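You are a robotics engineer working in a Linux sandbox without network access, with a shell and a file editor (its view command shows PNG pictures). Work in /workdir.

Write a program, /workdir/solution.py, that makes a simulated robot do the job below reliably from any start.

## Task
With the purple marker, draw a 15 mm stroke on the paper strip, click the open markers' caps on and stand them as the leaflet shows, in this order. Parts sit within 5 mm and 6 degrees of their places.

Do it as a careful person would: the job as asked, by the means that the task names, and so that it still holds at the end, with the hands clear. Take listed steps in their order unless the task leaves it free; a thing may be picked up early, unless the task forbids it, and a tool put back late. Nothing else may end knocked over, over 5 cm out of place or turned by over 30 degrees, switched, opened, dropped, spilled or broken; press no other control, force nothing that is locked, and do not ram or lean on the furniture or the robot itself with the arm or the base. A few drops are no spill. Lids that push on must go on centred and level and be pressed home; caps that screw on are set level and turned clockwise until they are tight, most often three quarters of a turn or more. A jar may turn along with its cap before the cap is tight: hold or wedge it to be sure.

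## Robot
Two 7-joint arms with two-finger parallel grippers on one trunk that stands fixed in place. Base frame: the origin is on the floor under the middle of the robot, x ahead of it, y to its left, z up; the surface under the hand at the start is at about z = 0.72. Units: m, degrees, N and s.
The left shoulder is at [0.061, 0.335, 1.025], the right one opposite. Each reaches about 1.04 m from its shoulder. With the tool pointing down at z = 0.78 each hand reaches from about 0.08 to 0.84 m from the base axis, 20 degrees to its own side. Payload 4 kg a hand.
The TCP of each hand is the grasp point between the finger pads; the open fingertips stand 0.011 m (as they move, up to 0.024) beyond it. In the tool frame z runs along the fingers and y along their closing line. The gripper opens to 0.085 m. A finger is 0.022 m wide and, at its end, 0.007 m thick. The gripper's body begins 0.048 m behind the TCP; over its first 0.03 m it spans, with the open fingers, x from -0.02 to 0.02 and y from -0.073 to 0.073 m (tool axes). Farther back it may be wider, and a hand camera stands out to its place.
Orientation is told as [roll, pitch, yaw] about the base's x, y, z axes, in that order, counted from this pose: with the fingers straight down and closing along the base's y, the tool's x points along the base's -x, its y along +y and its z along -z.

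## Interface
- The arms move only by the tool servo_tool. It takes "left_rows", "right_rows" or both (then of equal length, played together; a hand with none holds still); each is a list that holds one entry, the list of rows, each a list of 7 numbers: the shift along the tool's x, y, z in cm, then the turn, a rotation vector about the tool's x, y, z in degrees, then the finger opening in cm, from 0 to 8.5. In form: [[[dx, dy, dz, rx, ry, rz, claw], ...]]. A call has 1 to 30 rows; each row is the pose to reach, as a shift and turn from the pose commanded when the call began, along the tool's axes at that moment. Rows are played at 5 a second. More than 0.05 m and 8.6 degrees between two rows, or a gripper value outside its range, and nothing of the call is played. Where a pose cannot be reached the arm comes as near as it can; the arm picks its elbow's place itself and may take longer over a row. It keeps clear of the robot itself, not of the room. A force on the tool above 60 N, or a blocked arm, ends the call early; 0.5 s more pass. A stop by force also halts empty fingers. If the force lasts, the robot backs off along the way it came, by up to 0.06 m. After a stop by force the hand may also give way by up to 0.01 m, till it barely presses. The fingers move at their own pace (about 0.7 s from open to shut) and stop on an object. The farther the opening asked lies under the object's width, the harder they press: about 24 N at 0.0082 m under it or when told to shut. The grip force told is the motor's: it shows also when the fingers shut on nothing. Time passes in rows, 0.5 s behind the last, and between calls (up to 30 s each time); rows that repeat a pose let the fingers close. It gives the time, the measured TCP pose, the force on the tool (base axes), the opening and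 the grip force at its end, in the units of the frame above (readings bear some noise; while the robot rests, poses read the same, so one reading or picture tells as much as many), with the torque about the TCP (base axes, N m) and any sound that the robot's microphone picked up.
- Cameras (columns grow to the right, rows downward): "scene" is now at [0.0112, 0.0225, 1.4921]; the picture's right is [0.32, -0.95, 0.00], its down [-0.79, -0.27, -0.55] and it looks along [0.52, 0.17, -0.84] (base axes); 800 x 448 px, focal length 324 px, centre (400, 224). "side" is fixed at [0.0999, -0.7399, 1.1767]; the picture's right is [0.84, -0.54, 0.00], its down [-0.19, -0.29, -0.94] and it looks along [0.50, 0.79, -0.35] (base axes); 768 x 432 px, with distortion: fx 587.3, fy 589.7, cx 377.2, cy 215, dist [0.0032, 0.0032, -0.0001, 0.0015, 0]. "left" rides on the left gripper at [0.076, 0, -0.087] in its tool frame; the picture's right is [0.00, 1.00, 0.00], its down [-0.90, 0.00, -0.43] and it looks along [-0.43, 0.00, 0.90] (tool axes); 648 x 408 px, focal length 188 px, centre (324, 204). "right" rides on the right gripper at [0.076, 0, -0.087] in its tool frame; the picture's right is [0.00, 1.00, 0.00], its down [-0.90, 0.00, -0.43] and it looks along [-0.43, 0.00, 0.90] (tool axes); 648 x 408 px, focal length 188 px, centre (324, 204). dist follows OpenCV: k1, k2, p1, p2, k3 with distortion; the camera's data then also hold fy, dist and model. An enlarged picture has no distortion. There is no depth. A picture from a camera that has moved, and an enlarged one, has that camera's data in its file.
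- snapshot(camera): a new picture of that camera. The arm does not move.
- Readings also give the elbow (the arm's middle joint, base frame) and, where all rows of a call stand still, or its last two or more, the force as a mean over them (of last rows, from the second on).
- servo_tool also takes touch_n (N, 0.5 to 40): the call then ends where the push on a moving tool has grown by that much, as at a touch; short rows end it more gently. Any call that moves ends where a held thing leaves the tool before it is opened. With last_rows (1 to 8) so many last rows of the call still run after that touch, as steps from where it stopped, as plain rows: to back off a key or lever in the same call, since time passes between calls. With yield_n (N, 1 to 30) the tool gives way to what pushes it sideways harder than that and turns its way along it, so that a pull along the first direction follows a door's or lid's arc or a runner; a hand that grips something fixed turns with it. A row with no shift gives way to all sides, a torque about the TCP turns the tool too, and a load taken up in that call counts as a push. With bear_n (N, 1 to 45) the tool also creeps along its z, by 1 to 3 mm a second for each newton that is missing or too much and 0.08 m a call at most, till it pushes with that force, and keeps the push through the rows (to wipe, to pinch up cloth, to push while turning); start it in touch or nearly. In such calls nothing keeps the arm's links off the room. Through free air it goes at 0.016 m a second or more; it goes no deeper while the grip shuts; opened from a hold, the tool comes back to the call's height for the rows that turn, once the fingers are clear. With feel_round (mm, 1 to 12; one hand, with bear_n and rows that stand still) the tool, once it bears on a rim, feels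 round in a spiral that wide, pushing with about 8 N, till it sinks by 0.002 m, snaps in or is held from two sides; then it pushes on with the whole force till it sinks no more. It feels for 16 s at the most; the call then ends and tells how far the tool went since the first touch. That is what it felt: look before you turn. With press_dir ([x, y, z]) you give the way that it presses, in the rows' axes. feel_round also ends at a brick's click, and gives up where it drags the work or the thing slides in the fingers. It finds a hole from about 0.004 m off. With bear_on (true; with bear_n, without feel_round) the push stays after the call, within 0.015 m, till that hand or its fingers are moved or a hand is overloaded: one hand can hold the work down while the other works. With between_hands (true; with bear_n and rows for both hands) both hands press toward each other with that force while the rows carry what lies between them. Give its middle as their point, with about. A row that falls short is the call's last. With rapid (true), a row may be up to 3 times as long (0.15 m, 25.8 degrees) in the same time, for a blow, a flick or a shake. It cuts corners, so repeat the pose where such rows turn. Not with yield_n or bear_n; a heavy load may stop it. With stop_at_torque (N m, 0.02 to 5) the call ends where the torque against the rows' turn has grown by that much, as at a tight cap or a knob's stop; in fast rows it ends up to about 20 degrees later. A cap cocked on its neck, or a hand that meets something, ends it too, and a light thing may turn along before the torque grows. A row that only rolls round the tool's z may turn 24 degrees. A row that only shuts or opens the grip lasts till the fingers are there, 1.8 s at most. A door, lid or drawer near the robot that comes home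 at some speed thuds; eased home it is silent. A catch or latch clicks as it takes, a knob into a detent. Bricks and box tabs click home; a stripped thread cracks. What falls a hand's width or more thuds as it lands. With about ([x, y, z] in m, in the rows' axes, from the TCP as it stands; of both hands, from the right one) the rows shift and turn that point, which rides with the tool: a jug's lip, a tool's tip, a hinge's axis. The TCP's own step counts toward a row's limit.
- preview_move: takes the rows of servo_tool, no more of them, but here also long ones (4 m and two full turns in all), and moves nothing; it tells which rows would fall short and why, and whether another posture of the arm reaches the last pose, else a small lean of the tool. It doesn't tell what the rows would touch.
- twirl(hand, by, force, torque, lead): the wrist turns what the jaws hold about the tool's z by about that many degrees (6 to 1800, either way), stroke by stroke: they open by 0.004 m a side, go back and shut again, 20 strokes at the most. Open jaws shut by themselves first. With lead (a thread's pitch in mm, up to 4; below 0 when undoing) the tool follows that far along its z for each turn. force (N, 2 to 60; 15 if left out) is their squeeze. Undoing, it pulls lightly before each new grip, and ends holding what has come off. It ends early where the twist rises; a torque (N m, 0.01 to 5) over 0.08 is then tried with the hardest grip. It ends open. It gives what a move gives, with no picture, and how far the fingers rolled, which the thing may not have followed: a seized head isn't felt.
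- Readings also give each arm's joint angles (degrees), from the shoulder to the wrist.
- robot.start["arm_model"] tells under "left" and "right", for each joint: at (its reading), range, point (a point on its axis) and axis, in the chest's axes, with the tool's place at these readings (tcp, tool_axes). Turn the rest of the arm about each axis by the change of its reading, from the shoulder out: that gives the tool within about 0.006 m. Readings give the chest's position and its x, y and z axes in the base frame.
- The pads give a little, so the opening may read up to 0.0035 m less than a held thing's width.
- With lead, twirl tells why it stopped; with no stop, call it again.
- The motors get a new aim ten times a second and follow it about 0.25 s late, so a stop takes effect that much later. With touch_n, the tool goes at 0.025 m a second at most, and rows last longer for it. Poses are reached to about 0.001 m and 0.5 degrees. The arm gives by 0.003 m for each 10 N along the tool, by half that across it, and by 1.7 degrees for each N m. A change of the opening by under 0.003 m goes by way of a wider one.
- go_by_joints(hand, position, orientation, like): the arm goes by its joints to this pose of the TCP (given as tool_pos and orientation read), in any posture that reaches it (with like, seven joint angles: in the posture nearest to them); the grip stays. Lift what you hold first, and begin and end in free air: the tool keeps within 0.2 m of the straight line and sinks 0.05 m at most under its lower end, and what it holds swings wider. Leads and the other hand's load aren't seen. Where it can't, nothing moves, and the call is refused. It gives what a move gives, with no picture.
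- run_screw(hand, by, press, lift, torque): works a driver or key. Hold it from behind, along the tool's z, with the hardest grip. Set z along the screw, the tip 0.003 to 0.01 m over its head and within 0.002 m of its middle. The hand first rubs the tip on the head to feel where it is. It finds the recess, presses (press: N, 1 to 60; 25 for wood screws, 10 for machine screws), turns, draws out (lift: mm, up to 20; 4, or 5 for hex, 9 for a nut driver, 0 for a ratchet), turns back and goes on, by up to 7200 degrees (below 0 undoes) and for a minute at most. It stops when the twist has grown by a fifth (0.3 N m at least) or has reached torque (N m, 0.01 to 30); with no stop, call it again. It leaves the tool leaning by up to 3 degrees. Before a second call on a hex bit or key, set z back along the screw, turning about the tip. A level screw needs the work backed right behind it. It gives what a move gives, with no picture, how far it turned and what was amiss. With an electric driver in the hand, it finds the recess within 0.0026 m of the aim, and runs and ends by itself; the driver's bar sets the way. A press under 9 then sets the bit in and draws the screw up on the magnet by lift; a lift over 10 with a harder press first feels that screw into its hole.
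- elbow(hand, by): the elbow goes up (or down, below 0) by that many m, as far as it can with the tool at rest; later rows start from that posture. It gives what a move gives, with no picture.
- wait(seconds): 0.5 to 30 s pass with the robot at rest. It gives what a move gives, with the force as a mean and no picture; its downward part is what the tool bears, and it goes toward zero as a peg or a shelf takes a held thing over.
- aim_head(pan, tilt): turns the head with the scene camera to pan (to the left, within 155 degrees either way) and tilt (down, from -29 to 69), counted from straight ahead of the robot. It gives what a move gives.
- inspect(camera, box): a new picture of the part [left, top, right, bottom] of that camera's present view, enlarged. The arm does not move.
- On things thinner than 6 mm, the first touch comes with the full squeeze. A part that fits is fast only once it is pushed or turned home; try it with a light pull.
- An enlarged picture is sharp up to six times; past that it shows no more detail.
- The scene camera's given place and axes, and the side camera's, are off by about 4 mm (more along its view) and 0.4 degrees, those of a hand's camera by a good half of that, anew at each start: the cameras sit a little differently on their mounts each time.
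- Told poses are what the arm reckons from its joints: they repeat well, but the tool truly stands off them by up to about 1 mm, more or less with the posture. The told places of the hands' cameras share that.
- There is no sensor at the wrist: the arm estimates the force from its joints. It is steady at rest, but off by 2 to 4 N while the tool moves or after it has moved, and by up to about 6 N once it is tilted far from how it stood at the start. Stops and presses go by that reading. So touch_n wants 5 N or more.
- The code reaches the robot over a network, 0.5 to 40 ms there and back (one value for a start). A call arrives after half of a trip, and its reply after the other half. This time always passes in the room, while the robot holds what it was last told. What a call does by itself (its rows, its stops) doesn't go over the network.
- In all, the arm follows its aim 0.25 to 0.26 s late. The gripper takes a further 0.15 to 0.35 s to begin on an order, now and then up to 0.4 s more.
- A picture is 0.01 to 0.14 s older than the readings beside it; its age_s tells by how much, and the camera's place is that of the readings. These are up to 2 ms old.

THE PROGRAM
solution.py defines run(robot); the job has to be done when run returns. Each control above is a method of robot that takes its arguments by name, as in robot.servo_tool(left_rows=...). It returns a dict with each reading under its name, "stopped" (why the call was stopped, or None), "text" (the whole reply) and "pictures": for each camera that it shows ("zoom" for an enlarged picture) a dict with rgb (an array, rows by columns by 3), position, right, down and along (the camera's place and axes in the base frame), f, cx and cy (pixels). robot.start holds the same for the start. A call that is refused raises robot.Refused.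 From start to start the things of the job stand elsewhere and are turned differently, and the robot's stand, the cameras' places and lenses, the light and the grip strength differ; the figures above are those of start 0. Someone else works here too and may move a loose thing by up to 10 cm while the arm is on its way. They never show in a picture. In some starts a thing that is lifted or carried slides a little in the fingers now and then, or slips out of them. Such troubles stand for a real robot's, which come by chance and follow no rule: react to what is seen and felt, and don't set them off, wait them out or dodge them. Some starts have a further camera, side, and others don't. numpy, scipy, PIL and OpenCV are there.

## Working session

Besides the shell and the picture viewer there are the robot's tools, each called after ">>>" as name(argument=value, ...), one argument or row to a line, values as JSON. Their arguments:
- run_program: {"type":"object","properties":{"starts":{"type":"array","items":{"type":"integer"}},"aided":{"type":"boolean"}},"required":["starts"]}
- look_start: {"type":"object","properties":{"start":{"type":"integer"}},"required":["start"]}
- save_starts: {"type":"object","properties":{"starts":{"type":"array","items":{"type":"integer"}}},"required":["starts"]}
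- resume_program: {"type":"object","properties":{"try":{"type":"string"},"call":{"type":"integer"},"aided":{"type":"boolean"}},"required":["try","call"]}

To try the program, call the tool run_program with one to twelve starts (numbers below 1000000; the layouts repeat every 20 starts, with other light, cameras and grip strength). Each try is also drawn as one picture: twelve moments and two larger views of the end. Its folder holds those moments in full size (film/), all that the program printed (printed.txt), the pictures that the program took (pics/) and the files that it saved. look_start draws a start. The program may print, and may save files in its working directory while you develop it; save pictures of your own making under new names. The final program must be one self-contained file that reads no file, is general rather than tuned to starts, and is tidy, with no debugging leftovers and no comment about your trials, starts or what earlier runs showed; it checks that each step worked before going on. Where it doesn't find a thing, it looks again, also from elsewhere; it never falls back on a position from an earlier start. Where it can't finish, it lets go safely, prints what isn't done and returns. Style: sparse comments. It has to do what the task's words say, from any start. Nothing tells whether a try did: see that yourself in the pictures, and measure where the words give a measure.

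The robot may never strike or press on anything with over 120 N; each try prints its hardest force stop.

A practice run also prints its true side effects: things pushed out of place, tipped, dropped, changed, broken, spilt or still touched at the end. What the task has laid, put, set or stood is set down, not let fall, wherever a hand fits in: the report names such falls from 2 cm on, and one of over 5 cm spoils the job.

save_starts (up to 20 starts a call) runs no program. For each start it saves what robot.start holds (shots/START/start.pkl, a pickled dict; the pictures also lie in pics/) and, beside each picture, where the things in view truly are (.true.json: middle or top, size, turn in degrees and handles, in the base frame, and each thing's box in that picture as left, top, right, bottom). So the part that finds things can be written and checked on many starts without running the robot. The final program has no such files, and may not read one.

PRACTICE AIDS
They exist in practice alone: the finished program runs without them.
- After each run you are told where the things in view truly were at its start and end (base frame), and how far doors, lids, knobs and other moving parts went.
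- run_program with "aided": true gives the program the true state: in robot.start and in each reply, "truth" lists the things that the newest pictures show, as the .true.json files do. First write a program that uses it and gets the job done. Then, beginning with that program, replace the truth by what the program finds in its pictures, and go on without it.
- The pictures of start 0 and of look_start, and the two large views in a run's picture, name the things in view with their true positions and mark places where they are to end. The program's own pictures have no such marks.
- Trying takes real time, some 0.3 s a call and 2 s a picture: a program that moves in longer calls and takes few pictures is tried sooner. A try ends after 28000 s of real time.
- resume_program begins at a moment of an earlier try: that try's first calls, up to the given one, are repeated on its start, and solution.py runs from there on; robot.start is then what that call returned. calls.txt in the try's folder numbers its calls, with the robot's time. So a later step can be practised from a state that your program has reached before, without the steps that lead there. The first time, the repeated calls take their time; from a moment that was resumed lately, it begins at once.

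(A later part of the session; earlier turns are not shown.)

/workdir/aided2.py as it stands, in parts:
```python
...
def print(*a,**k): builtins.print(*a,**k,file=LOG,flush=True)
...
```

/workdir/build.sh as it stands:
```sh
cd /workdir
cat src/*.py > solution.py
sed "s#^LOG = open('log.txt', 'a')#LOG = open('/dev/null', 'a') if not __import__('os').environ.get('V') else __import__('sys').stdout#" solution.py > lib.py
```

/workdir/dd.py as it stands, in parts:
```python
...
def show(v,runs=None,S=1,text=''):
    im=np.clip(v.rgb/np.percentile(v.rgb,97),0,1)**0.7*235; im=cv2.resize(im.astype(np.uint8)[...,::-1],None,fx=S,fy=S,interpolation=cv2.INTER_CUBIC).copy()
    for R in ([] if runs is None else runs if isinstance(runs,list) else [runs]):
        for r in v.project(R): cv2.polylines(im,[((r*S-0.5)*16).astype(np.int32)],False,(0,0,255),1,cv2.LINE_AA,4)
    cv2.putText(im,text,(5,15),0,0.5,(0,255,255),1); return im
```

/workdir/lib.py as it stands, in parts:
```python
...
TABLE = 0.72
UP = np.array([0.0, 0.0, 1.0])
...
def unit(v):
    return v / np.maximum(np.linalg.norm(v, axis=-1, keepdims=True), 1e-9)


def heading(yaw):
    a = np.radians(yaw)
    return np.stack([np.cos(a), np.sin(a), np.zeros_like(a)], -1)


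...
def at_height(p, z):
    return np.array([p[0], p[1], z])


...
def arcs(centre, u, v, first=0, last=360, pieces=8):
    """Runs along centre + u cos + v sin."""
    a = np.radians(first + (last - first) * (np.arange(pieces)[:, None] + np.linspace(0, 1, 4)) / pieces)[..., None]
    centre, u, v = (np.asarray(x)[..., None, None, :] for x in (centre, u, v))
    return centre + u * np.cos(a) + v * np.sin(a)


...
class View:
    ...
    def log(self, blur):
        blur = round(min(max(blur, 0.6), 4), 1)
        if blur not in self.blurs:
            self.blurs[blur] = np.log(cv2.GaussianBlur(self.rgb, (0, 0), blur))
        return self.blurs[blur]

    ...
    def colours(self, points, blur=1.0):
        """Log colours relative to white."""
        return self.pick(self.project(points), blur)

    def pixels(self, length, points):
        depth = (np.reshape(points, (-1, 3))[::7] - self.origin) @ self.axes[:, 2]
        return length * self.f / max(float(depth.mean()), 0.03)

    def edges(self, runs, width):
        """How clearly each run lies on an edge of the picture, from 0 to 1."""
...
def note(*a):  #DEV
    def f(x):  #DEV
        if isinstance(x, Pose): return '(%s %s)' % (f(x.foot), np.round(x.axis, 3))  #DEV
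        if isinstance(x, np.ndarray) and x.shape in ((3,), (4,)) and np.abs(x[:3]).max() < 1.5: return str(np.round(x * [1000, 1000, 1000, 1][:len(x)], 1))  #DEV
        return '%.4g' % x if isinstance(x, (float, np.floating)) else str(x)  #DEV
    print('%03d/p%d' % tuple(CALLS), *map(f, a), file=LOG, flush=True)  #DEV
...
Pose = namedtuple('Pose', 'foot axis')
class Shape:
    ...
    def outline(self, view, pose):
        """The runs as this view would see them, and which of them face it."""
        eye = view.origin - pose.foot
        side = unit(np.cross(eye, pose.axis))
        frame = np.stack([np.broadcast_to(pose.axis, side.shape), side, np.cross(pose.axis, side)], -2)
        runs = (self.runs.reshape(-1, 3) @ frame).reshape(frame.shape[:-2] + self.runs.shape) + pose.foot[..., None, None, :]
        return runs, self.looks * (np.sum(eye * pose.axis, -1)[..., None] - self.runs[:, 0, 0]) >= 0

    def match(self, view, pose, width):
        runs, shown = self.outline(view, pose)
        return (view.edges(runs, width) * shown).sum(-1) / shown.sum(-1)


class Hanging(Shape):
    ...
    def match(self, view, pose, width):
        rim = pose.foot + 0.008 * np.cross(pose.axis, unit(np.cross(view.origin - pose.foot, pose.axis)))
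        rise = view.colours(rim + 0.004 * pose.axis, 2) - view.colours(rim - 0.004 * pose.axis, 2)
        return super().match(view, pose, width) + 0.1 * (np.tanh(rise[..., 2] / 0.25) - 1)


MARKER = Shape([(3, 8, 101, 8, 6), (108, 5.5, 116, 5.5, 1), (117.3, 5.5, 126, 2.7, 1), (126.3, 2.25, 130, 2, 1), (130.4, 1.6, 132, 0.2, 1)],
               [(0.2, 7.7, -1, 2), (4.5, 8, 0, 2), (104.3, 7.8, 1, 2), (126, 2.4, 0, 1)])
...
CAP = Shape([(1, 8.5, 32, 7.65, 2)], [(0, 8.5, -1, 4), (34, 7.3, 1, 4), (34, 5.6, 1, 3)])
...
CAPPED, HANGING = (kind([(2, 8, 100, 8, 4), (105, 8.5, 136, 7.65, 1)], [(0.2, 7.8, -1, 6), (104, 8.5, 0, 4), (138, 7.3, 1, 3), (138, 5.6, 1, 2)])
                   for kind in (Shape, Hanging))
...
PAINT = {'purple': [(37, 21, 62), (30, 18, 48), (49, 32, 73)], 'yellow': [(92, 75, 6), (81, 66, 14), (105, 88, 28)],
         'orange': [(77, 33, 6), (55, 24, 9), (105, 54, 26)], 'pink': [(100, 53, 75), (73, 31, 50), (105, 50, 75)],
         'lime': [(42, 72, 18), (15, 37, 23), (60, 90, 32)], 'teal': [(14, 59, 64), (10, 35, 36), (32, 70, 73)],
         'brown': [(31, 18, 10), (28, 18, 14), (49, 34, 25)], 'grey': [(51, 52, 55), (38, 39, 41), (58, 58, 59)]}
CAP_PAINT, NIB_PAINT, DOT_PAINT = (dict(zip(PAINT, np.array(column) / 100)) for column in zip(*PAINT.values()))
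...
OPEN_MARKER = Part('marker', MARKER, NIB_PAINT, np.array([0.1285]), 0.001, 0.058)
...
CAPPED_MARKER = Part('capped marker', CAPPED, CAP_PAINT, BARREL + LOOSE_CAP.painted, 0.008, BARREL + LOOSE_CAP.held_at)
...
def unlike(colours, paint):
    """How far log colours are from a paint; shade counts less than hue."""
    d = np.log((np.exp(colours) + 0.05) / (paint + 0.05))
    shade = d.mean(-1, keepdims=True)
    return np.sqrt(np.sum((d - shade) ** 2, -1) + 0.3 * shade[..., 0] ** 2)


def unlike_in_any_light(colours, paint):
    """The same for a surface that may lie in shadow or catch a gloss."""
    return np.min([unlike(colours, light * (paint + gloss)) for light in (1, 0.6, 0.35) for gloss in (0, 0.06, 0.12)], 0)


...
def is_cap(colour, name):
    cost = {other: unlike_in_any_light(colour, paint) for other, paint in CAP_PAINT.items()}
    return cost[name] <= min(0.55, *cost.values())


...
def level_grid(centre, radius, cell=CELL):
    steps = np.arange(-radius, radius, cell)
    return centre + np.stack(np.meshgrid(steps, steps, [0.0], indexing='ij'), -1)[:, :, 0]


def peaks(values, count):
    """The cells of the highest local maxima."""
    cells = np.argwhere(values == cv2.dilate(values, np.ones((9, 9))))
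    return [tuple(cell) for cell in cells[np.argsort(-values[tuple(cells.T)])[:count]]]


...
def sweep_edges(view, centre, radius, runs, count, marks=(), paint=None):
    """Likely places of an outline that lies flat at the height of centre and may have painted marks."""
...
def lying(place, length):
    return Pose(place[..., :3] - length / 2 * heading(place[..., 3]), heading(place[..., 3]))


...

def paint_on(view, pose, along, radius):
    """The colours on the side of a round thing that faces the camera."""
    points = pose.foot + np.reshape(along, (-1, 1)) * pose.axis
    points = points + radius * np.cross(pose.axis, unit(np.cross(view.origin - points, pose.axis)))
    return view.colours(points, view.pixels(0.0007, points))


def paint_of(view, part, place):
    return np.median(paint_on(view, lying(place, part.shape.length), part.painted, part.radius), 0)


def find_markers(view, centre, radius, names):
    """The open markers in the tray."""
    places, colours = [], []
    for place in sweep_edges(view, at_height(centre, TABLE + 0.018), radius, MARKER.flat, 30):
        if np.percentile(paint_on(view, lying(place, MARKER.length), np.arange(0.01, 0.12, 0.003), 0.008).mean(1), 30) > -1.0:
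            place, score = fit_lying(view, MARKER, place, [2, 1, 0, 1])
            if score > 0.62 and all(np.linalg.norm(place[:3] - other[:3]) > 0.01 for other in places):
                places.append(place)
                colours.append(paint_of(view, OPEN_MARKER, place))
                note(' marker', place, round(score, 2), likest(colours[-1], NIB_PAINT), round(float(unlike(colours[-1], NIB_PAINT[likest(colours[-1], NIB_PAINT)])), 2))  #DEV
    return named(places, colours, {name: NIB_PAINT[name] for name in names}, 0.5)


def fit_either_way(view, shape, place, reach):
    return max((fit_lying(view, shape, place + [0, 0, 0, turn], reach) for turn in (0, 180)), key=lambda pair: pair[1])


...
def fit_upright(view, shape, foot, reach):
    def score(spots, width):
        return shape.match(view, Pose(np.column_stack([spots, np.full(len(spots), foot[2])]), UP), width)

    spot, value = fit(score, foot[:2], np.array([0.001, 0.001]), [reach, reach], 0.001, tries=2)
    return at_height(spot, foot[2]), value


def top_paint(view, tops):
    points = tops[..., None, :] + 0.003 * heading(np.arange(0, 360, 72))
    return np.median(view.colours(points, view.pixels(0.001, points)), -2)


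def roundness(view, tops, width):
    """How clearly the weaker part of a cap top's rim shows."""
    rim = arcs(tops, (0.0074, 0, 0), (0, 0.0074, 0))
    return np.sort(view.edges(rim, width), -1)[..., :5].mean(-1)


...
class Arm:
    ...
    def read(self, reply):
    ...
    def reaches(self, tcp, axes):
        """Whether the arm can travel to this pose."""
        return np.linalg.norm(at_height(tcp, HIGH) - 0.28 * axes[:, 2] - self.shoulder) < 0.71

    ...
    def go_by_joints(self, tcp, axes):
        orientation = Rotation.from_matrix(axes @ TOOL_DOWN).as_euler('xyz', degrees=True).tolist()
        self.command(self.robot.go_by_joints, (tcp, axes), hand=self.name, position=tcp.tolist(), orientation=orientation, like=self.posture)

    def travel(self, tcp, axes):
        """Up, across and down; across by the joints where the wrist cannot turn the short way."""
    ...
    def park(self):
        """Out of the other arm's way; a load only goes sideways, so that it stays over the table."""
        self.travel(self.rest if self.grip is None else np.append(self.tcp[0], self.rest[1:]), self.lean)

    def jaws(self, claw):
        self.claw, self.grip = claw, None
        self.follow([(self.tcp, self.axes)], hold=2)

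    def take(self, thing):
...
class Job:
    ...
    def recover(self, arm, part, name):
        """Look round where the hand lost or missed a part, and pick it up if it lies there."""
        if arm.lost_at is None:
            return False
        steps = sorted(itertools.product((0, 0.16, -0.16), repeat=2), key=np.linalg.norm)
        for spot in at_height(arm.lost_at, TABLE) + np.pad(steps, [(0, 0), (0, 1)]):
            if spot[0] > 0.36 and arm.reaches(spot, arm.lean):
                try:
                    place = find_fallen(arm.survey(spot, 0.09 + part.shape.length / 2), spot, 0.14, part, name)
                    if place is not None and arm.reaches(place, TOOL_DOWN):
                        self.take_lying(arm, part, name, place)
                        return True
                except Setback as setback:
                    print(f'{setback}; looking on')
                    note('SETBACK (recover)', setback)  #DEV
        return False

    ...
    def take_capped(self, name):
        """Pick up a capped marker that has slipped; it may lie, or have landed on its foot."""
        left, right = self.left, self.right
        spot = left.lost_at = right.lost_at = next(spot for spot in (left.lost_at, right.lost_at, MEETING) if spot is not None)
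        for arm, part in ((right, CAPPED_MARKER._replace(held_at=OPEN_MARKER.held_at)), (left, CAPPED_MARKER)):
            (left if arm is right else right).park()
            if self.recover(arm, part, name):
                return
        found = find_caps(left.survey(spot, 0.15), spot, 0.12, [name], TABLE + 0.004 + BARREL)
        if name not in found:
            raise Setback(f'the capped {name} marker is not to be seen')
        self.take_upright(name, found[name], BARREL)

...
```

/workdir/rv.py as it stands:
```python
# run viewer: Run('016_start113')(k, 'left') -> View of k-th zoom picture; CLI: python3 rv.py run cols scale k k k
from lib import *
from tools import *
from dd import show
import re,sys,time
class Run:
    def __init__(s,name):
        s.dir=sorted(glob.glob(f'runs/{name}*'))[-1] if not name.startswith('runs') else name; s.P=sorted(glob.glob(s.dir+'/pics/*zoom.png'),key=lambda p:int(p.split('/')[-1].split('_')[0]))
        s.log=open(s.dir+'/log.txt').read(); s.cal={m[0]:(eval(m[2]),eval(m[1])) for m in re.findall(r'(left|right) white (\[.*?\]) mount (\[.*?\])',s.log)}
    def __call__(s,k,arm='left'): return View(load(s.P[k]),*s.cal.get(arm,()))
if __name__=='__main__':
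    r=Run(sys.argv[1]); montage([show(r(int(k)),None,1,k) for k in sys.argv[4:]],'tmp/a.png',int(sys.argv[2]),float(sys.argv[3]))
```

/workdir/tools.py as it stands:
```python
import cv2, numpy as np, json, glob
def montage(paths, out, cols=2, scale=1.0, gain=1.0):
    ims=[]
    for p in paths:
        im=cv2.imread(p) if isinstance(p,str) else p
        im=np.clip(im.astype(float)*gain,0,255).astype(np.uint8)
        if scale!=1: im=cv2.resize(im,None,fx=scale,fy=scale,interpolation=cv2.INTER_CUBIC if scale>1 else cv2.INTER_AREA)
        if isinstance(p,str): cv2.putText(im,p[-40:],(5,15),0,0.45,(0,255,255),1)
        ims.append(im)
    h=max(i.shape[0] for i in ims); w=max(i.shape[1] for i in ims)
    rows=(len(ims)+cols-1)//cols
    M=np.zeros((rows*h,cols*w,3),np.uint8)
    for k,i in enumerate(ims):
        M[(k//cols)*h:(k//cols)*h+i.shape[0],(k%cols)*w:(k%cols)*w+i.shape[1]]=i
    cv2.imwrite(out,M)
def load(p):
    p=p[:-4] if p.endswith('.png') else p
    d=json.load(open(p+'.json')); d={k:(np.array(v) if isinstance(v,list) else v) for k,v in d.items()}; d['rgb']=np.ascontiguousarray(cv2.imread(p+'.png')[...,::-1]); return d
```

```bash
cd /workdir; f(){ grep -n "SETBACK\|FAULT\|not arrived\|click\|meet\|fallen\|close" runs/025_start$1/log.txt | cut -c1-190 | sed -n "$2"; }; echo ==4; f 4 '5,45p'; echo ==9; f 9 '4,16p'
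```

```text
==4
49:055/p13 FAULT slip ['slip', 'left', 'withdrawR', 1, np.float64(0.03)] [ 543.7  103.1 1021.4]
51:057/p13 SETBACK ('purple',) the left hand lost its load
54:077/p16 purple fallen capped marker [ 487.9    2.9  727.4 -135. ] 0.3916 0.03876
55:081/p17 purple capped marker close [ 483.5    5.7  725.9 -130.8] 0.6367 purple 0.1637
57:085/p17 right not arrived [-31.6 -24.6  -0.8] [43.3, 55.5, 66.1, 65.9, -84.9, 117.4, -175.3]
58:085/p17 SETBACK ('purple',) a move of the right arm was refused: it found no way there; nothing moved
59:091/p17 right not arrived [ -0.9  -1.1 -45.9] [43.3, 55.0, 66.1, 65.8, -84.6, 117.6, -175.5]
60:092/p17 right not arrived [ -1.2 298.5  -1.6] [44.3, 54.7, 68.4, 70.5, -85.5, 117.5, -175.3]
61:097/p17 right not arrived [-34.4 -34.3  -0.3] [44.4, 54.5, 68.3, 71.8, -85.8, 117.2, -175.3]
62:097/p17 SETBACK ('purple',) a move of the right arm was refused: it found no way there; nothing moved
63:103/p17 right not arrived [  0.   -1.  -45.8] [44.2, 54.1, 68.2, 71.4, -85.6, 117.4, -175.7]
64:104/p17 right not arrived [ -0.6 295.4  -0.9] [44.4, 53.8, 68.4, 72.7, -85.6, 117.0, -175.4]
65:114/p18 purple cap close [547.7  67.4 992. ] 0.6024 0.6476 purple 0.04898
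78:138/p23 yellow cap close [534.1 347.6 728. ] 0.6324 0.7528 yellow 0.2627
88:149/p25 yellow marker close [ 507.5 -288.2  738.8   -2.5] 0.7509 yellow 0.06827
90:156/p25 FAULT slip ['slip', 'left', 'takeL', 3, np.float64(0.10763265177166881)] [ 530.6  272.4 1077.2]
92:158/p25 SETBACK ('yellow',) the left hand lost its load
93:171/p26 yellow fallen cap [583.3 297.5 728.4 141.6] 0.3675 0.3932
94:182/p31 yellow fallen cap [759.4 419.7 728.4 111.4] 0.6403 0.2353
116:197/p38 yellow cap close [756.5 429.4 728. ] 0.3816 0.329 lime 0.9709
117:197/p38 SETBACK ('yellow',) the yellow cap is not where it was
118:220/p44 yellow fallen cap [759.3 420.2 728.4 113. ] 0.6474 0.2866
126:231/p49 yellow cap close [742.6 439.3 728. ] 0.3996 0.4516 grey 1.74
127:231/p49 SETBACK ('yellow',) the yellow cap is not where it was
128:244/p50 yellow fallen cap [583.1 295.2 728.3 314.9] 0.3432 0.4734
129:255/p55 yellow fallen cap [759.3 420.2 728.6 113. ] 0.6461 0.3201
137:266/p60 yellow cap close [765.6 413.6 728. ] 0.42 0.3895 lime 0.9267
139:270/p60 SETBACK ('yellow',) the left fingers missed
140:283/p61 yellow fallen cap [761.8 419.9 728.  104.8] 0.6049 0.2686
141:285/p62 yellow fallen cap [751.4 354.  727.8 -10. ] 0.3488 0.482
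149:296/p67 yellow cap close [767.1 414.7 728. ] 0.4132 0.4726 yellow 0.1724
151:300/p67 SETBACK ('yellow',) the left fingers missed
152:313/p68 yellow fallen cap [763.3 420.5 728.7 104.9] 0.6001 0.2257
153:315/p69 yellow fallen cap [751.3 354.5 727.  169.5] 0.3521 0.4908
161:326/p74 yellow cap close [762.8 417.6 728. ] 0.3839 0.4293 yellow 0.5882
163:330/p74 SETBACK ('yellow',) the left fingers missed
166:390/p77 yellow fallen cap [761.5 419.3 728.5 112. ] 0.6739 0.04843
167:394/p79 yellow fallen cap [583.  298.3 728.  141.6] 0.3522 0.3532
175:403/p83 yellow cap close [763.1 414.1 728. ] 0.3708 0.3239 lime 0.8414
177:407/p83 SETBACK ('yellow',) the left fingers missed
178:420/p84 yellow fallen cap [759.9 420.2 728.5 112. ] 0.6744 0.02924
==9
47:050/p13 click [  1.6  -0.3 -30.6] snap [-2.1, 1.2, 11.2]
49:055/p13 FAULT slip ['slip', 'left', 'withdrawR', 1, np.float64(0.11819999999999997)] [ 581.8  186.3 1020. ]
51:057/p13 SETBACK ('purple',) the left hand lost its load
54:086/p20 purple fallen capped marker [657.3 355.8 728.1 -91.1] 0.3148 0.4563
55:094/p24 purple fallen capped marker [699.5 443.5 728.1 204. ] 0.3161 0.4903
57:105/p29 purple cap close [586.1 184.4 828. ] 0.6278 0.6593 purple 0.03236
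71:126/p35 yellow cap close [600.  331.4 728. ] 0.6478 0.7448 orange 0.5568
80:137/p37 yellow marker close [ 591.1 -305.5  738.3   -1.5] 0.7463 yellow 0.02062
82:146/p39 meet ([-58.5   0.1  17.7] [ 1.     0.    -0.015]) 0.4414 ([-5.9  0.2 36.8] [ 0.354  0.    -0.935]) 0.6015
84:148/p39 click [  1.1   0.1 -31.5] snap [0.1, 1.8, 11.7]
```

```bash
cd /workdir && cat > t30.py <<'E'
import os; os.environ['V']='1'
from rv import *
r=Run('025_start1')
for k in range(28,39):
    v=r(k); print(k,v.tcp.round(2),v.f)
ims=[show(r(k),None,1,str(k)) for k in (30,31)]
r7=Run('025_start7'); ims+=[show(r7(29,'right'),None,1,'7/29'),show(r7(51),None,1,'7/51')]
montage(ims,'tmp/a.png',2,0.8)
for a in PAINT: print(a,[ '%.2f'%unlike_in_any_light(np.log(NIB_PAINT[a]),NIB_PAINT[b]) for b in PAINT])
E
python3 t30.py; head -c 900 runs/021_start210/calls.txt
```

```text
28 [0.5 0.1 1. ] 535.9
29 [ 0.6 -0.1  0.9] 888.5
30 [0.4 0.1 1. ] 473.6
31 [0.5 0.1 1. ] 473.6
32 [0.4 0.3 1. ] 473.6
33 [0.4 0.4 1. ] 473.6
34 [0.4 0.1 1. ] 473.6
35 [0.5 0.3 1. ] 473.6
36 [0.5 0.4 1. ] 473.6
37 [0.5 0.1 1. ] 473.6
38 [0.4 0.3 1. ] 500.9
purple ['0.00', '1.27', '1.06', '0.52', '0.85', '0.78', '0.72', '0.57']
yellow ['1.54', '0.00', '0.54', '1.21', '1.24', '1.55', '0.94', '1.20']
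orange ['1.28', '0.41', '0.00', '0.91', '1.21', '1.45', '0.65', '1.07']
pink ['0.49', '0.97', '0.66', '0.00', '0.93', '1.05', '0.48', '0.56']
lime ['0.80', '0.95', '1.01', '0.92', '0.00', '0.31', '0.71', '0.51']
teal ['0.89', '1.41', '1.40', '1.16', '0.48', '0.00', '1.05', '0.78']
brown ['0.64', '0.46', '0.25', '0.34', '0.65', '0.84', '0.00', '0.43']
grey ['0.41', '0.85', '0.76', '0.44', '0.36', '0.51', '0.33', '0.00']
1 8.3 s go_by_joints
2 10.4 s servo_tool
3 10.4 s inspect
4 12.8 s servo_tool
5 12.8 s inspect
6 21.1 s go_by_joints
7 23.1 s servo_tool
8 23.1 s inspect
9 25.5 s servo_tool
10 25.6 s inspect
11 27.9 s servo_tool
12 27.9 s inspect
13 31.5 s servo_tool
14 31.5 s inspect
15 36.3 s servo_tool
16 38.2 s servo_tool
17 38.2 s inspect
18 40.5 s servo_tool
19 40.5 s inspect
20 43.9 s servo_tool
21 43.9 s inspect
22 44.8 s servo_tool
23 46.5 s servo_tool
24 48.0 s servo_tool
25 50.7 s servo_tool
26 53.2 s servo_tool
27 53.2 s inspect
28 55.1 s servo_tool
29 55.1 s inspect
30 56.6 s servo_tool
31 56.6 s inspect
32 60.2 s servo_tool
33 62.1 s servo_tool
34 64.5 s servo_tool
35 69.0 s servo_tool
36 71.7 s servo_tool
37 71.7 s inspect
38 73.9 s servo_tool
39 78.8 s servo_tool
40 81.9 s servo_tool
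41 81.9 s inspect
42 86.9 s servo_tool
43 91.2 s servo_tool
44 92.5 s servo_tool
45 92.5 s inspect
46 96.
```

View /workdir/tmp/a.png

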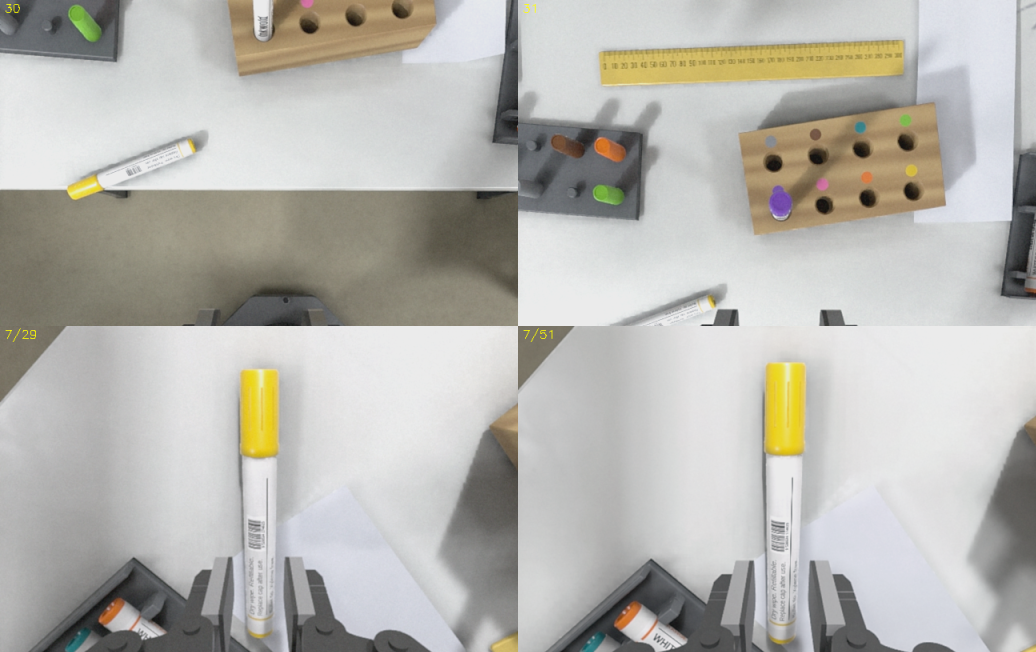

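```bash
cd /workdir && cat > t30.py <<'E'
from rv import *
r=Run('025_start1')
def dbg(view,centre,part,name):
    shape, paint = part.shape, part.paints[name]
    marks = np.outer(part.painted - shape.length / 2, [1, 0, 0])
    for p0 in sweep_edges(view, at_height(centre, TABLE + 0.0085), 0.14, shape.flat, 8, marks, paint):
        place, sc = fit_either_way(view, shape, p0, [2, 2, 0, 2])
        runs, shown = shape.outline(view, lying(place, shape.length))
        weaker = np.sort(view.edges(runs[shown], 0.0006))[:shown.sum() // 2].mean()
        print(p0,place,'%.2f %.2f %.2f'%(sc,weaker,unlike_in_any_light(paint_of(view, part, place), paint)))
for k,c in((32,[.47,.22]),(30,[.47,.06])):
    dbg(r(k,'left' if k>31 else 'right'),np.array(c),CAPPED_MARKER,'yellow'); print()
r=Run('024_start9'); dbg(r(22),np.array([.58,-.1]),CAPPED_MARKER,'purple')
E
python3 t30.py
```

```text
[  0.5   0.2   0.7 111. ] [  0.5   0.2   0.7 110.7] 0.65 0.61 0.58
[  0.4   0.3   0.7 -42. ] [  0.4   0.3   0.7 -42.5] 0.27 0.04 0.18
[  0.4   0.3   0.7 -75. ] [  0.4   0.3   0.7 -73. ] 0.35 0.05 0.61
[ 0.4  0.2  0.7 33. ] [  0.4   0.2   0.7 213.2] 0.31 0.08 0.85
[   0.5    0.2    0.7 -180. ] [ 0.5  0.2  0.7 -2.4] 0.33 0.06 1.23
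[0.4 0.2 0.7 3. ] [0.4 0.2 0.7 0.4] 0.38 0.13 1.25
[0.5 0.3 0.7 0. ] [ 0.5  0.3  0.7 -0.6] 0.40 0.04 1.23
[   0.5    0.2    0.7 -159. ] [   0.5    0.2    0.7 -161.6] 0.32 0.12 1.24

[  0.6   0.1   0.7 -90. ] [ 0.6  0.1  0.7 90.7] 0.36 0.06 1.21
[ 0.5 -0.1  0.7  0. ] [ 0.5 -0.1  0.7  1.5] 0.32 0.05 1.16
[ 0.5 -0.   0.7 21. ] [  0.5  -0.    0.7 184.5] 0.30 0.03 1.24
[  0.5   0.1   0.7 -33. ] [  0.5   0.1   0.7 -35.9] 0.35 0.13 0.83
[0.5 0.  0.7 6. ] [0.5 0.  0.7 0.9] 0.31 0.05 0.74
[ 0.5  0.1  0.7 -6. ] [ 0.5  0.1  0.7 -2.4] 0.30 0.05 0.78
[  0.5   0.    0.7 -21. ] [  0.5  -0.    0.7 162.4] 0.24 0.04 1.24
[  0.5   0.1   0.7 -36. ] [  0.5   0.1   0.7 -33.3] 0.26 0.10 0.72

[ 0.6 -0.2  0.7  0. ] [ 0.6 -0.2  0.7 -1.1] 0.68 0.53 0.53
[ 0.6 -0.1  0.7 33. ] [ 0.6 -0.1  0.7 34.2] 0.40 0.14 0.21
[ 0.6 -0.1  0.7 72. ] [  0.6  -0.1   0.7 248.5] 0.44 0.20 0.51
[ 0.6 -0.1  0.7 45. ] [  0.6  -0.1   0.7 227.3] 0.48 0.24 0.52
[ 0.6 -0.1  0.7  0. ] [ 0.6 -0.2  0.7 -2.1] 0.69 0.55 0.54
[ 0.6 -0.2  0.7  9. ] [ 0.6 -0.2  0.7  7.3] 0.56 0.41 0.42
[ 0.6 -0.1  0.7 -3. ] [ 0.6 -0.2  0.7 -1.8] 0.69 0.54 0.53
[ 0.6 -0.2  0.7  0. ] [ 0.6 -0.2  0.7 -1. ] 0.67 0.51 0.53
```

```bash
cd /workdir && cat > t31.py <<'E'
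from rv import *
def cols(view,place,part):
    pose=lying(place,part.shape.length)
    pts=pose.foot+part.painted[:,None]*pose.axis
    side=unit(np.cross(view.origin-pts,pose.axis)); out=[]
    for a in (-50,-35,0,35,50):
        p=pts+part.radius*(np.cos(np.radians(a))*np.cross(pose.axis,side)+np.sin(np.radians(a))*side)
        c=np.median(view.colours(p,view.pixels(0.0007,p)),0); out.append('%s %.2f'%((np.exp(c)*100).round().astype(int),unlike_in_any_light(c,CAP_PAINT['yellow'])))
    print(*out,sep=' | ')
r=Run('025_start7')
cols(r(29,'right'),np.array([.5174,.0244,.7239,142.]),CAPPED_MARKER)
cols(r(51),np.array([.5163,.0246,.7226,142.1]),CAPPED_MARKER)
r=Run('025_start1'); v=r(32)
p,_=fit_either_way(v,CAPPED,np.array([.468,.196,.7285,111]),[2,2,0,2]); cols(v,p,CAPPED_MARKER)
E
python3 t31.py
```

```text
[99 82 13] 0.06 | [104  86   6] 0.10 | [109  90  25] 0.19 | [101  83  11] 0.09 | [97 79 10] 0.10
[101  84  14] 0.05 | [106  88   7] 0.09 | [112  93  28] 0.25 | [102  85  11] 0.07 | [97 80 12] 0.01
[83 69 19] 0.21 | [95 78 13] 0.06 | [123 105  48] 0.59 | [117  97  12] 0.17 | [115  95  11] 0.18
```

```bash
cd /workdir && python3 - <<'E'
p='src/d_find.py'; s=open(p).read()
old=s[s.index("def paint_on("):s.index("def find_markers")]
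new='''def paint_on(view, pose, along, radius):
    """The colours on the side of a round thing that faces the camera; a gloss may streak its middle."""
    points = pose.foot + np.reshape(along, (-1, 1)) * pose.axis
    side = unit(np.cross(view.origin - points, pose.axis))
    points = np.array([points + radius * (np.cos(a) * np.cross(pose.axis, side) + np.sin(a) * side) for a in (-0.6, 0, 0.6)])
    return np.median(view.colours(points, view.pixels(0.0007, points)), 0)


def paint_of(view, part, place):
    return np.median(paint_on(view, lying(place, part.shape.length), part.painted, part.radius), 0)


'''
s=s.replace(old,new); open(p,'w').write(s)

p='src/g_job.py'; s=open(p).read()
s=s.replace("if spot[0] > 0.36 and arm.reaches(spot, arm.lean):","if spot[0] > 0.36 and abs(spot[1] - arm.rest[1]) < 0.45 and arm.reaches(spot, arm.lean):")
s=s.replace('''            (left if arm is right else right).park()
            if self.recover(arm, part, name):
                return
''','''            (left if arm is right else right).park()
            if self.recover(arm, part, name):
                return arm.park()
''')
open(p,'w').write(s)

p='src/f_arm.py'; s=open(p).read()
s=s.replace('''        self.travel(self.rest if self.grip is None else np.append(self.tcp[0], self.rest[1:]), self.lean)
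''','''        self.travel(self.rest if self.grip is None else np.append(self.tcp[0], self.rest[1:]), self.lean)
        note(self.name, 'joints', self.reply[self.name + '_joint angles'])  #DEV
        if np.abs(np.subtract(self.reply[self.name + '_joint angles'], self.posture)).max() > 100:
            with suppress(Setback):
                self.go_by_joints(self.tcp, self.axes)
''')
open(p,'w').write(s)
E
sh build.sh; cat > t32.py <<'E'
# tray markers: new paint_on on logged surveys
from rv import *
import lib
for d in sorted(glob.glob('runs/021*')):
    r=Run(d); ks=sorted({int(k) for k in re.findall(r'/p(\d+)  marker \[',r.log)})[:2]
    k=ks[-1]; P=np.array([[float(x) for x in m.split()] for m in re.findall(r'/p%d  marker \[(.*?)\]'%k,r.log)])/[1000,1000,1000,1]
    v=r(k,'right'); c=P[:,:3].mean(0)
    f=find_markers(v,c,0.143,list(PAINT))
    print(d[-3:],len(P),len(f),*['%s %.2f'%(n[:2],unlike(paint_of(v,OPEN_MARKER,p),NIB_PAINT[n])) for n,p in f.items()],'bar %.2f'%min(np.percentile(paint_on(v, lying(p, MARKER.length), np.arange(0.01, 0.12, 0.003), 0.008).mean(1), 30) for p in f.values()))
E
python3 t32.py
```

```text
210 8 8 pu 0.07 ye 0.16 or 0.19 pi 0.08 li 0.05 te 0.14 br 0.13 gr 0.03 bar -0.33
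211 8 8 pu 0.08 ye 0.06 or 0.24 pi 0.04 li 0.04 te 0.23 br 0.05 gr 0.06 bar -0.38
212 8 8 pu 0.07 ye 0.13 or 0.21 pi 0.06 li 0.06 te 0.19 br 0.09 gr 0.08 bar -0.54
213 8 8 pu 0.17 ye 0.15 or 0.28 pi 0.04 li 0.07 te 0.26 br 0.08 gr 0.11 bar -0.41
214 8 8 pu 0.14 ye 0.17 or 0.27 pi 0.04 li 0.08 te 0.24 br 0.10 gr 0.06 bar -0.42
215 8 8 pu 0.16 ye 0.11 or 0.27 pi 0.06 li 0.13 te 0.29 br 0.11 gr 0.13 bar -0.48
216 8 8 pu 0.08 ye 0.11 or 0.26 pi 0.09 li 0.04 te 0.23 br 0.06 gr 0.05 bar -0.49
217 8 8 pu 0.09 ye 0.07 or 0.25 pi 0.13 li 0.05 te 0.25 br 0.14 gr 0.08 bar -0.42
218 8 8 pu 0.17 ye 0.16 or 0.25 pi 0.03 li 0.09 te 0.25 br 0.08 gr 0.14 bar -0.72
219 8 8 pu 0.14 ye 0.17 or 0.27 pi 0.06 li 0.07 te 0.24 br 0.11 gr 0.08 bar -0.39
```

```bash
cd /workdir && cat > t33.py <<'E'
from rv import *
from multiprocessing import Pool
def tries_of(view,centre,radius,name,height=TABLE+0.008):
    tops = level_grid(at_height(centre, height + CAP.length), radius)
    outline = np.float32([roundness(view, row, 0.0015) + CAP.match(view, Pose(row - CAP.length * UP, UP), 0.0015) for row in tops]) / 2
    paint = top_paint(view, tops); tries=[]
    for cell in peaks(np.float32(outline - 0.5 * unlike(paint, CAP_PAINT[name])), 4):
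        foot, score = fit_upright(view, CAP, tops[cell] - CAP.length * UP, 4)
        top = foot + CAP.length * UP; colour = top_paint(view, top)
        if is_cap(colour, name): tries.append(((score + roundness(view, top, 0.0008)) / 2 - 0.3 * unlike(colour, CAP_PAINT[name]), foot))
    return tries
def one(d):
    r=Run(d); out=[]
    for name in ('grey','brown'):
        m=re.search(r'/p(\d+) %s cap close \[(.*?)\]'%name,r.log)
        if not m: continue
        true=np.array([float(x) for x in m[2].split()])/1000
        k=max(int(k) for k in re.findall(r'/p(\d+) %s cap \['%name,r.log) if int(k)<int(m[1]))
        v=r(k); centre=v.tcp+0.11*heading(-25)
        T=tries_of(v,centre,0.117,name)
        t=max([s for s,f in T if np.linalg.norm(f-true)<0.006],default=0); o=max([(s,tuple((1000*(f-true)).round())) for s,f in T if np.linalg.norm(f-true)>=0.006],default=(0,))
        out.append('%s true %.2f other %.2f %s'%(name,t,o[0],[int(x) for x in o[1][:2]] if o[0] else ''))
    return d[-3:]+' '+' | '.join(out)
with Pool(2) as p: print(*p.map(one,sorted(glob.glob('runs/018*')+glob.glob('runs/021*'))),sep='\n')
E
python3 t33.py
```

```text
200 grey true 0.46 other 0.45 [125, 46] | brown true 0.52 other 0.00 
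201 
202 grey true 0.43 other 0.20 [103, 76] | brown true 0.52 other 0.00 
203 
204 
205 
206 grey true 0.46 other 0.23 [127, 73] | brown true 0.52 other 0.00 
207 
208 
209 
210 grey true 0.41 other 0.21 [132, 69] | brown true 0.49 other 0.00 
211 grey true 0.42 other 0.27 [10, -9] | brown true 0.50 other 0.00 
212 grey true 0.43 other 0.27 [119, 71] | brown true 0.53 other 0.00 
213 grey true 0.47 other 0.47 [132, 56] | brown true 0.56 other 0.00 
214 grey true 0.47 other 0.25 [113, 51] | brown true 0.49 other 0.00 
215 grey true 0.46 other 0.31 [117, 61] | brown true 0.50 other 0.00 
216 grey true 0.47 other 0.25 [128, 67] | brown true 0.49 other 0.00 
217 grey true 0.46 other 0.24 [104, 52] | brown true 0.54 other 0.00 
218 grey true 0.46 other 0.19 [111, 45] | brown true 0.53 other 0.00 
219 grey true 0.46 other 0.39 [127, 63] | brown true 0.49 other 0.00 
```

```bash
cd /workdir && cat > t34.py <<'E'
from rv import *
ims=[]
for d,off in(('018_start200',[125,46]),('021_start213',[132,56]),('021_start219',[127,63]),('021_start215',[117,61])):
    r=Run(d); m=re.search(r'/p(\d+) grey cap close \[(.*?)\]',r.log); true=np.array([float(x) for x in m[2].split()])/1000
    k=max(int(k) for k in re.findall(r'/p(\d+) grey cap \[',r.log) if int(k)<int(m[1])); v=r(k)
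    ims.append(show(v,[arcs(f+0.034*UP,(0.011,0,0),(0,0.011,0)) for f in(true,true+np.append(off,0)/1000)],1,d))
montage(ims,'tmp/a.png',2,0.85)
E
python3 t34.py
```

```text
(no output)
```

View /workdir/tmp/a.png

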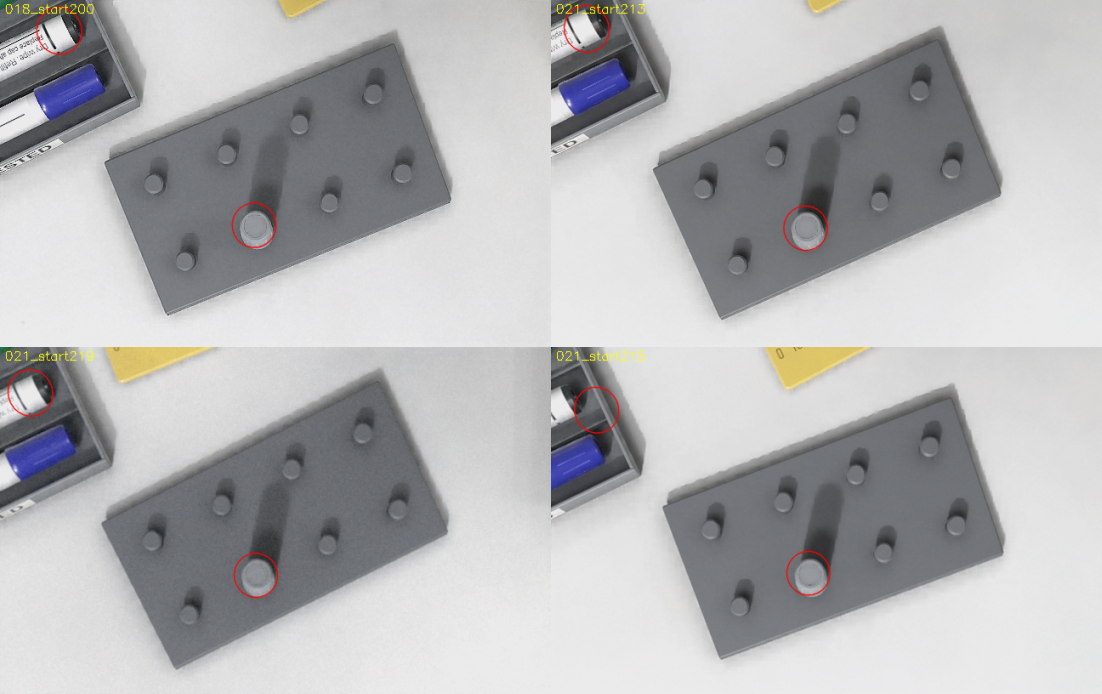

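```bash
cd /workdir && cat > t35.py <<'E'
from rv import *
from multiprocessing import Pool
import pickle
def uneven(view,top):
    points = top + np.vstack([r * heading(np.arange(0, 360, 45)) for r in (0.002,0.0045)])
    return float(view.colours(points, view.pixels(0.0005, points)).mean(-1).std())
def one(d):
    r=Run(d); out=[]
    for name in PAINT:
        m=re.search(r'/p(\d+) %s cap close \[(.*?)\]'%name,r.log)
        if not m: continue
        true=np.array([float(x) for x in m[2].split()])/1000
        out.append((d[-3:],name,'close',True,0,uneven(r(int(m[1])),true+CAP.length*UP),0))
        k=max(int(k) for k in re.findall(r'/p(\d+) %s cap \['%name,r.log) if int(k)<int(m[1]))
        view=r(k); centre=view.tcp+0.11*heading(-25)
        tops = level_grid(at_height(centre, TABLE+0.008 + CAP.length), 0.117 if name!='grey' else 0.2)
        outline = np.float32([roundness(view, row, 0.0015) + CAP.match(view, Pose(row - CAP.length * UP, UP), 0.0015) for row in tops]) / 2
        paint = top_paint(view, tops)
        for cell in peaks(np.float32(outline - 0.5 * unlike(paint, CAP_PAINT[name])), 4):
            foot, score = fit_upright(view, CAP, tops[cell] - CAP.length * UP, 4)
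            top = foot + CAP.length * UP; colour = top_paint(view, top)
            if is_cap(colour, name): out.append((d[-3:],name,'survey',np.linalg.norm(foot-true)<0.006,(score + roundness(view, top, 0.0008)) / 2 - 0.3 * unlike(colour, CAP_PAINT[name]),uneven(view,top),np.linalg.norm(foot-true)))
    return out
if __name__=='__main__':
  with Pool(2) as p: R=sum(p.map(one,['runs/018_start200','runs/018_start202','runs/018_start206']+sorted(glob.glob('runs/021*'))),[])
  for n in PAINT:
    for kind in('close','survey'):
        T=[x for x in R if x[1]==n and x[2]==kind and x[3]]
        print(n,kind,len(T),'merit %.2f uneven %.2f-%.2f'%(min(x[4] for x in T),min(x[5] for x in T),max(x[5] for x in T)),end=' | ')
    print('false',[(x[0],round(float(x[4]),2),round(x[5],2),int(x[6]*1000)) for x in sorted([x for x in R if x[1]==n and not x[3]],key=lambda x:-x[4])[:5]])
E
time python3 t35.py
```

```text
purple close 13 merit 0.00 uneven 0.06-0.08 | purple survey 13 merit 0.41 uneven 0.02-0.04 | false [('219', 0.25, 0.15, 84), ('200', 0.23, 0.14, 73)]
yellow close 13 merit 0.00 uneven 0.04-0.07 | yellow survey 13 merit 0.59 uneven 0.02-0.04 | false []
orange close 13 merit 0.00 uneven 0.05-0.07 | orange survey 13 merit 0.58 uneven 0.02-0.05 | false [('202', 0.05, 0.08, 133)]
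pink close 13 merit 0.00 uneven 0.06-0.08 | pink survey 13 merit 0.44 uneven 0.03-0.04 | false []
lime close 13 merit 0.00 uneven 0.05-0.09 | lime survey 13 merit 0.48 uneven 0.03-0.05 | false []
teal close 13 merit 0.00 uneven 0.06-0.08 | teal survey 13 merit 0.45 uneven 0.02-0.05 | false []
brown close 13 merit 0.00 uneven 0.05-0.08 | brown survey 13 merit 0.49 uneven 0.02-0.05 | false []
grey close 13 merit 0.00 uneven 0.03-0.09 | grey survey 13 merit 0.36 uneven 0.01-0.03 | false [('213', 0.47, 0.22, 143), ('200', 0.45, 0.3, 133), ('219', 0.39, 0.35, 141), ('215', 0.31, 0.23, 132), ('200', 0.31, 0.09, 122)]
real	0m39.767s
user	1m11.328s
sys	0m2.100s
```

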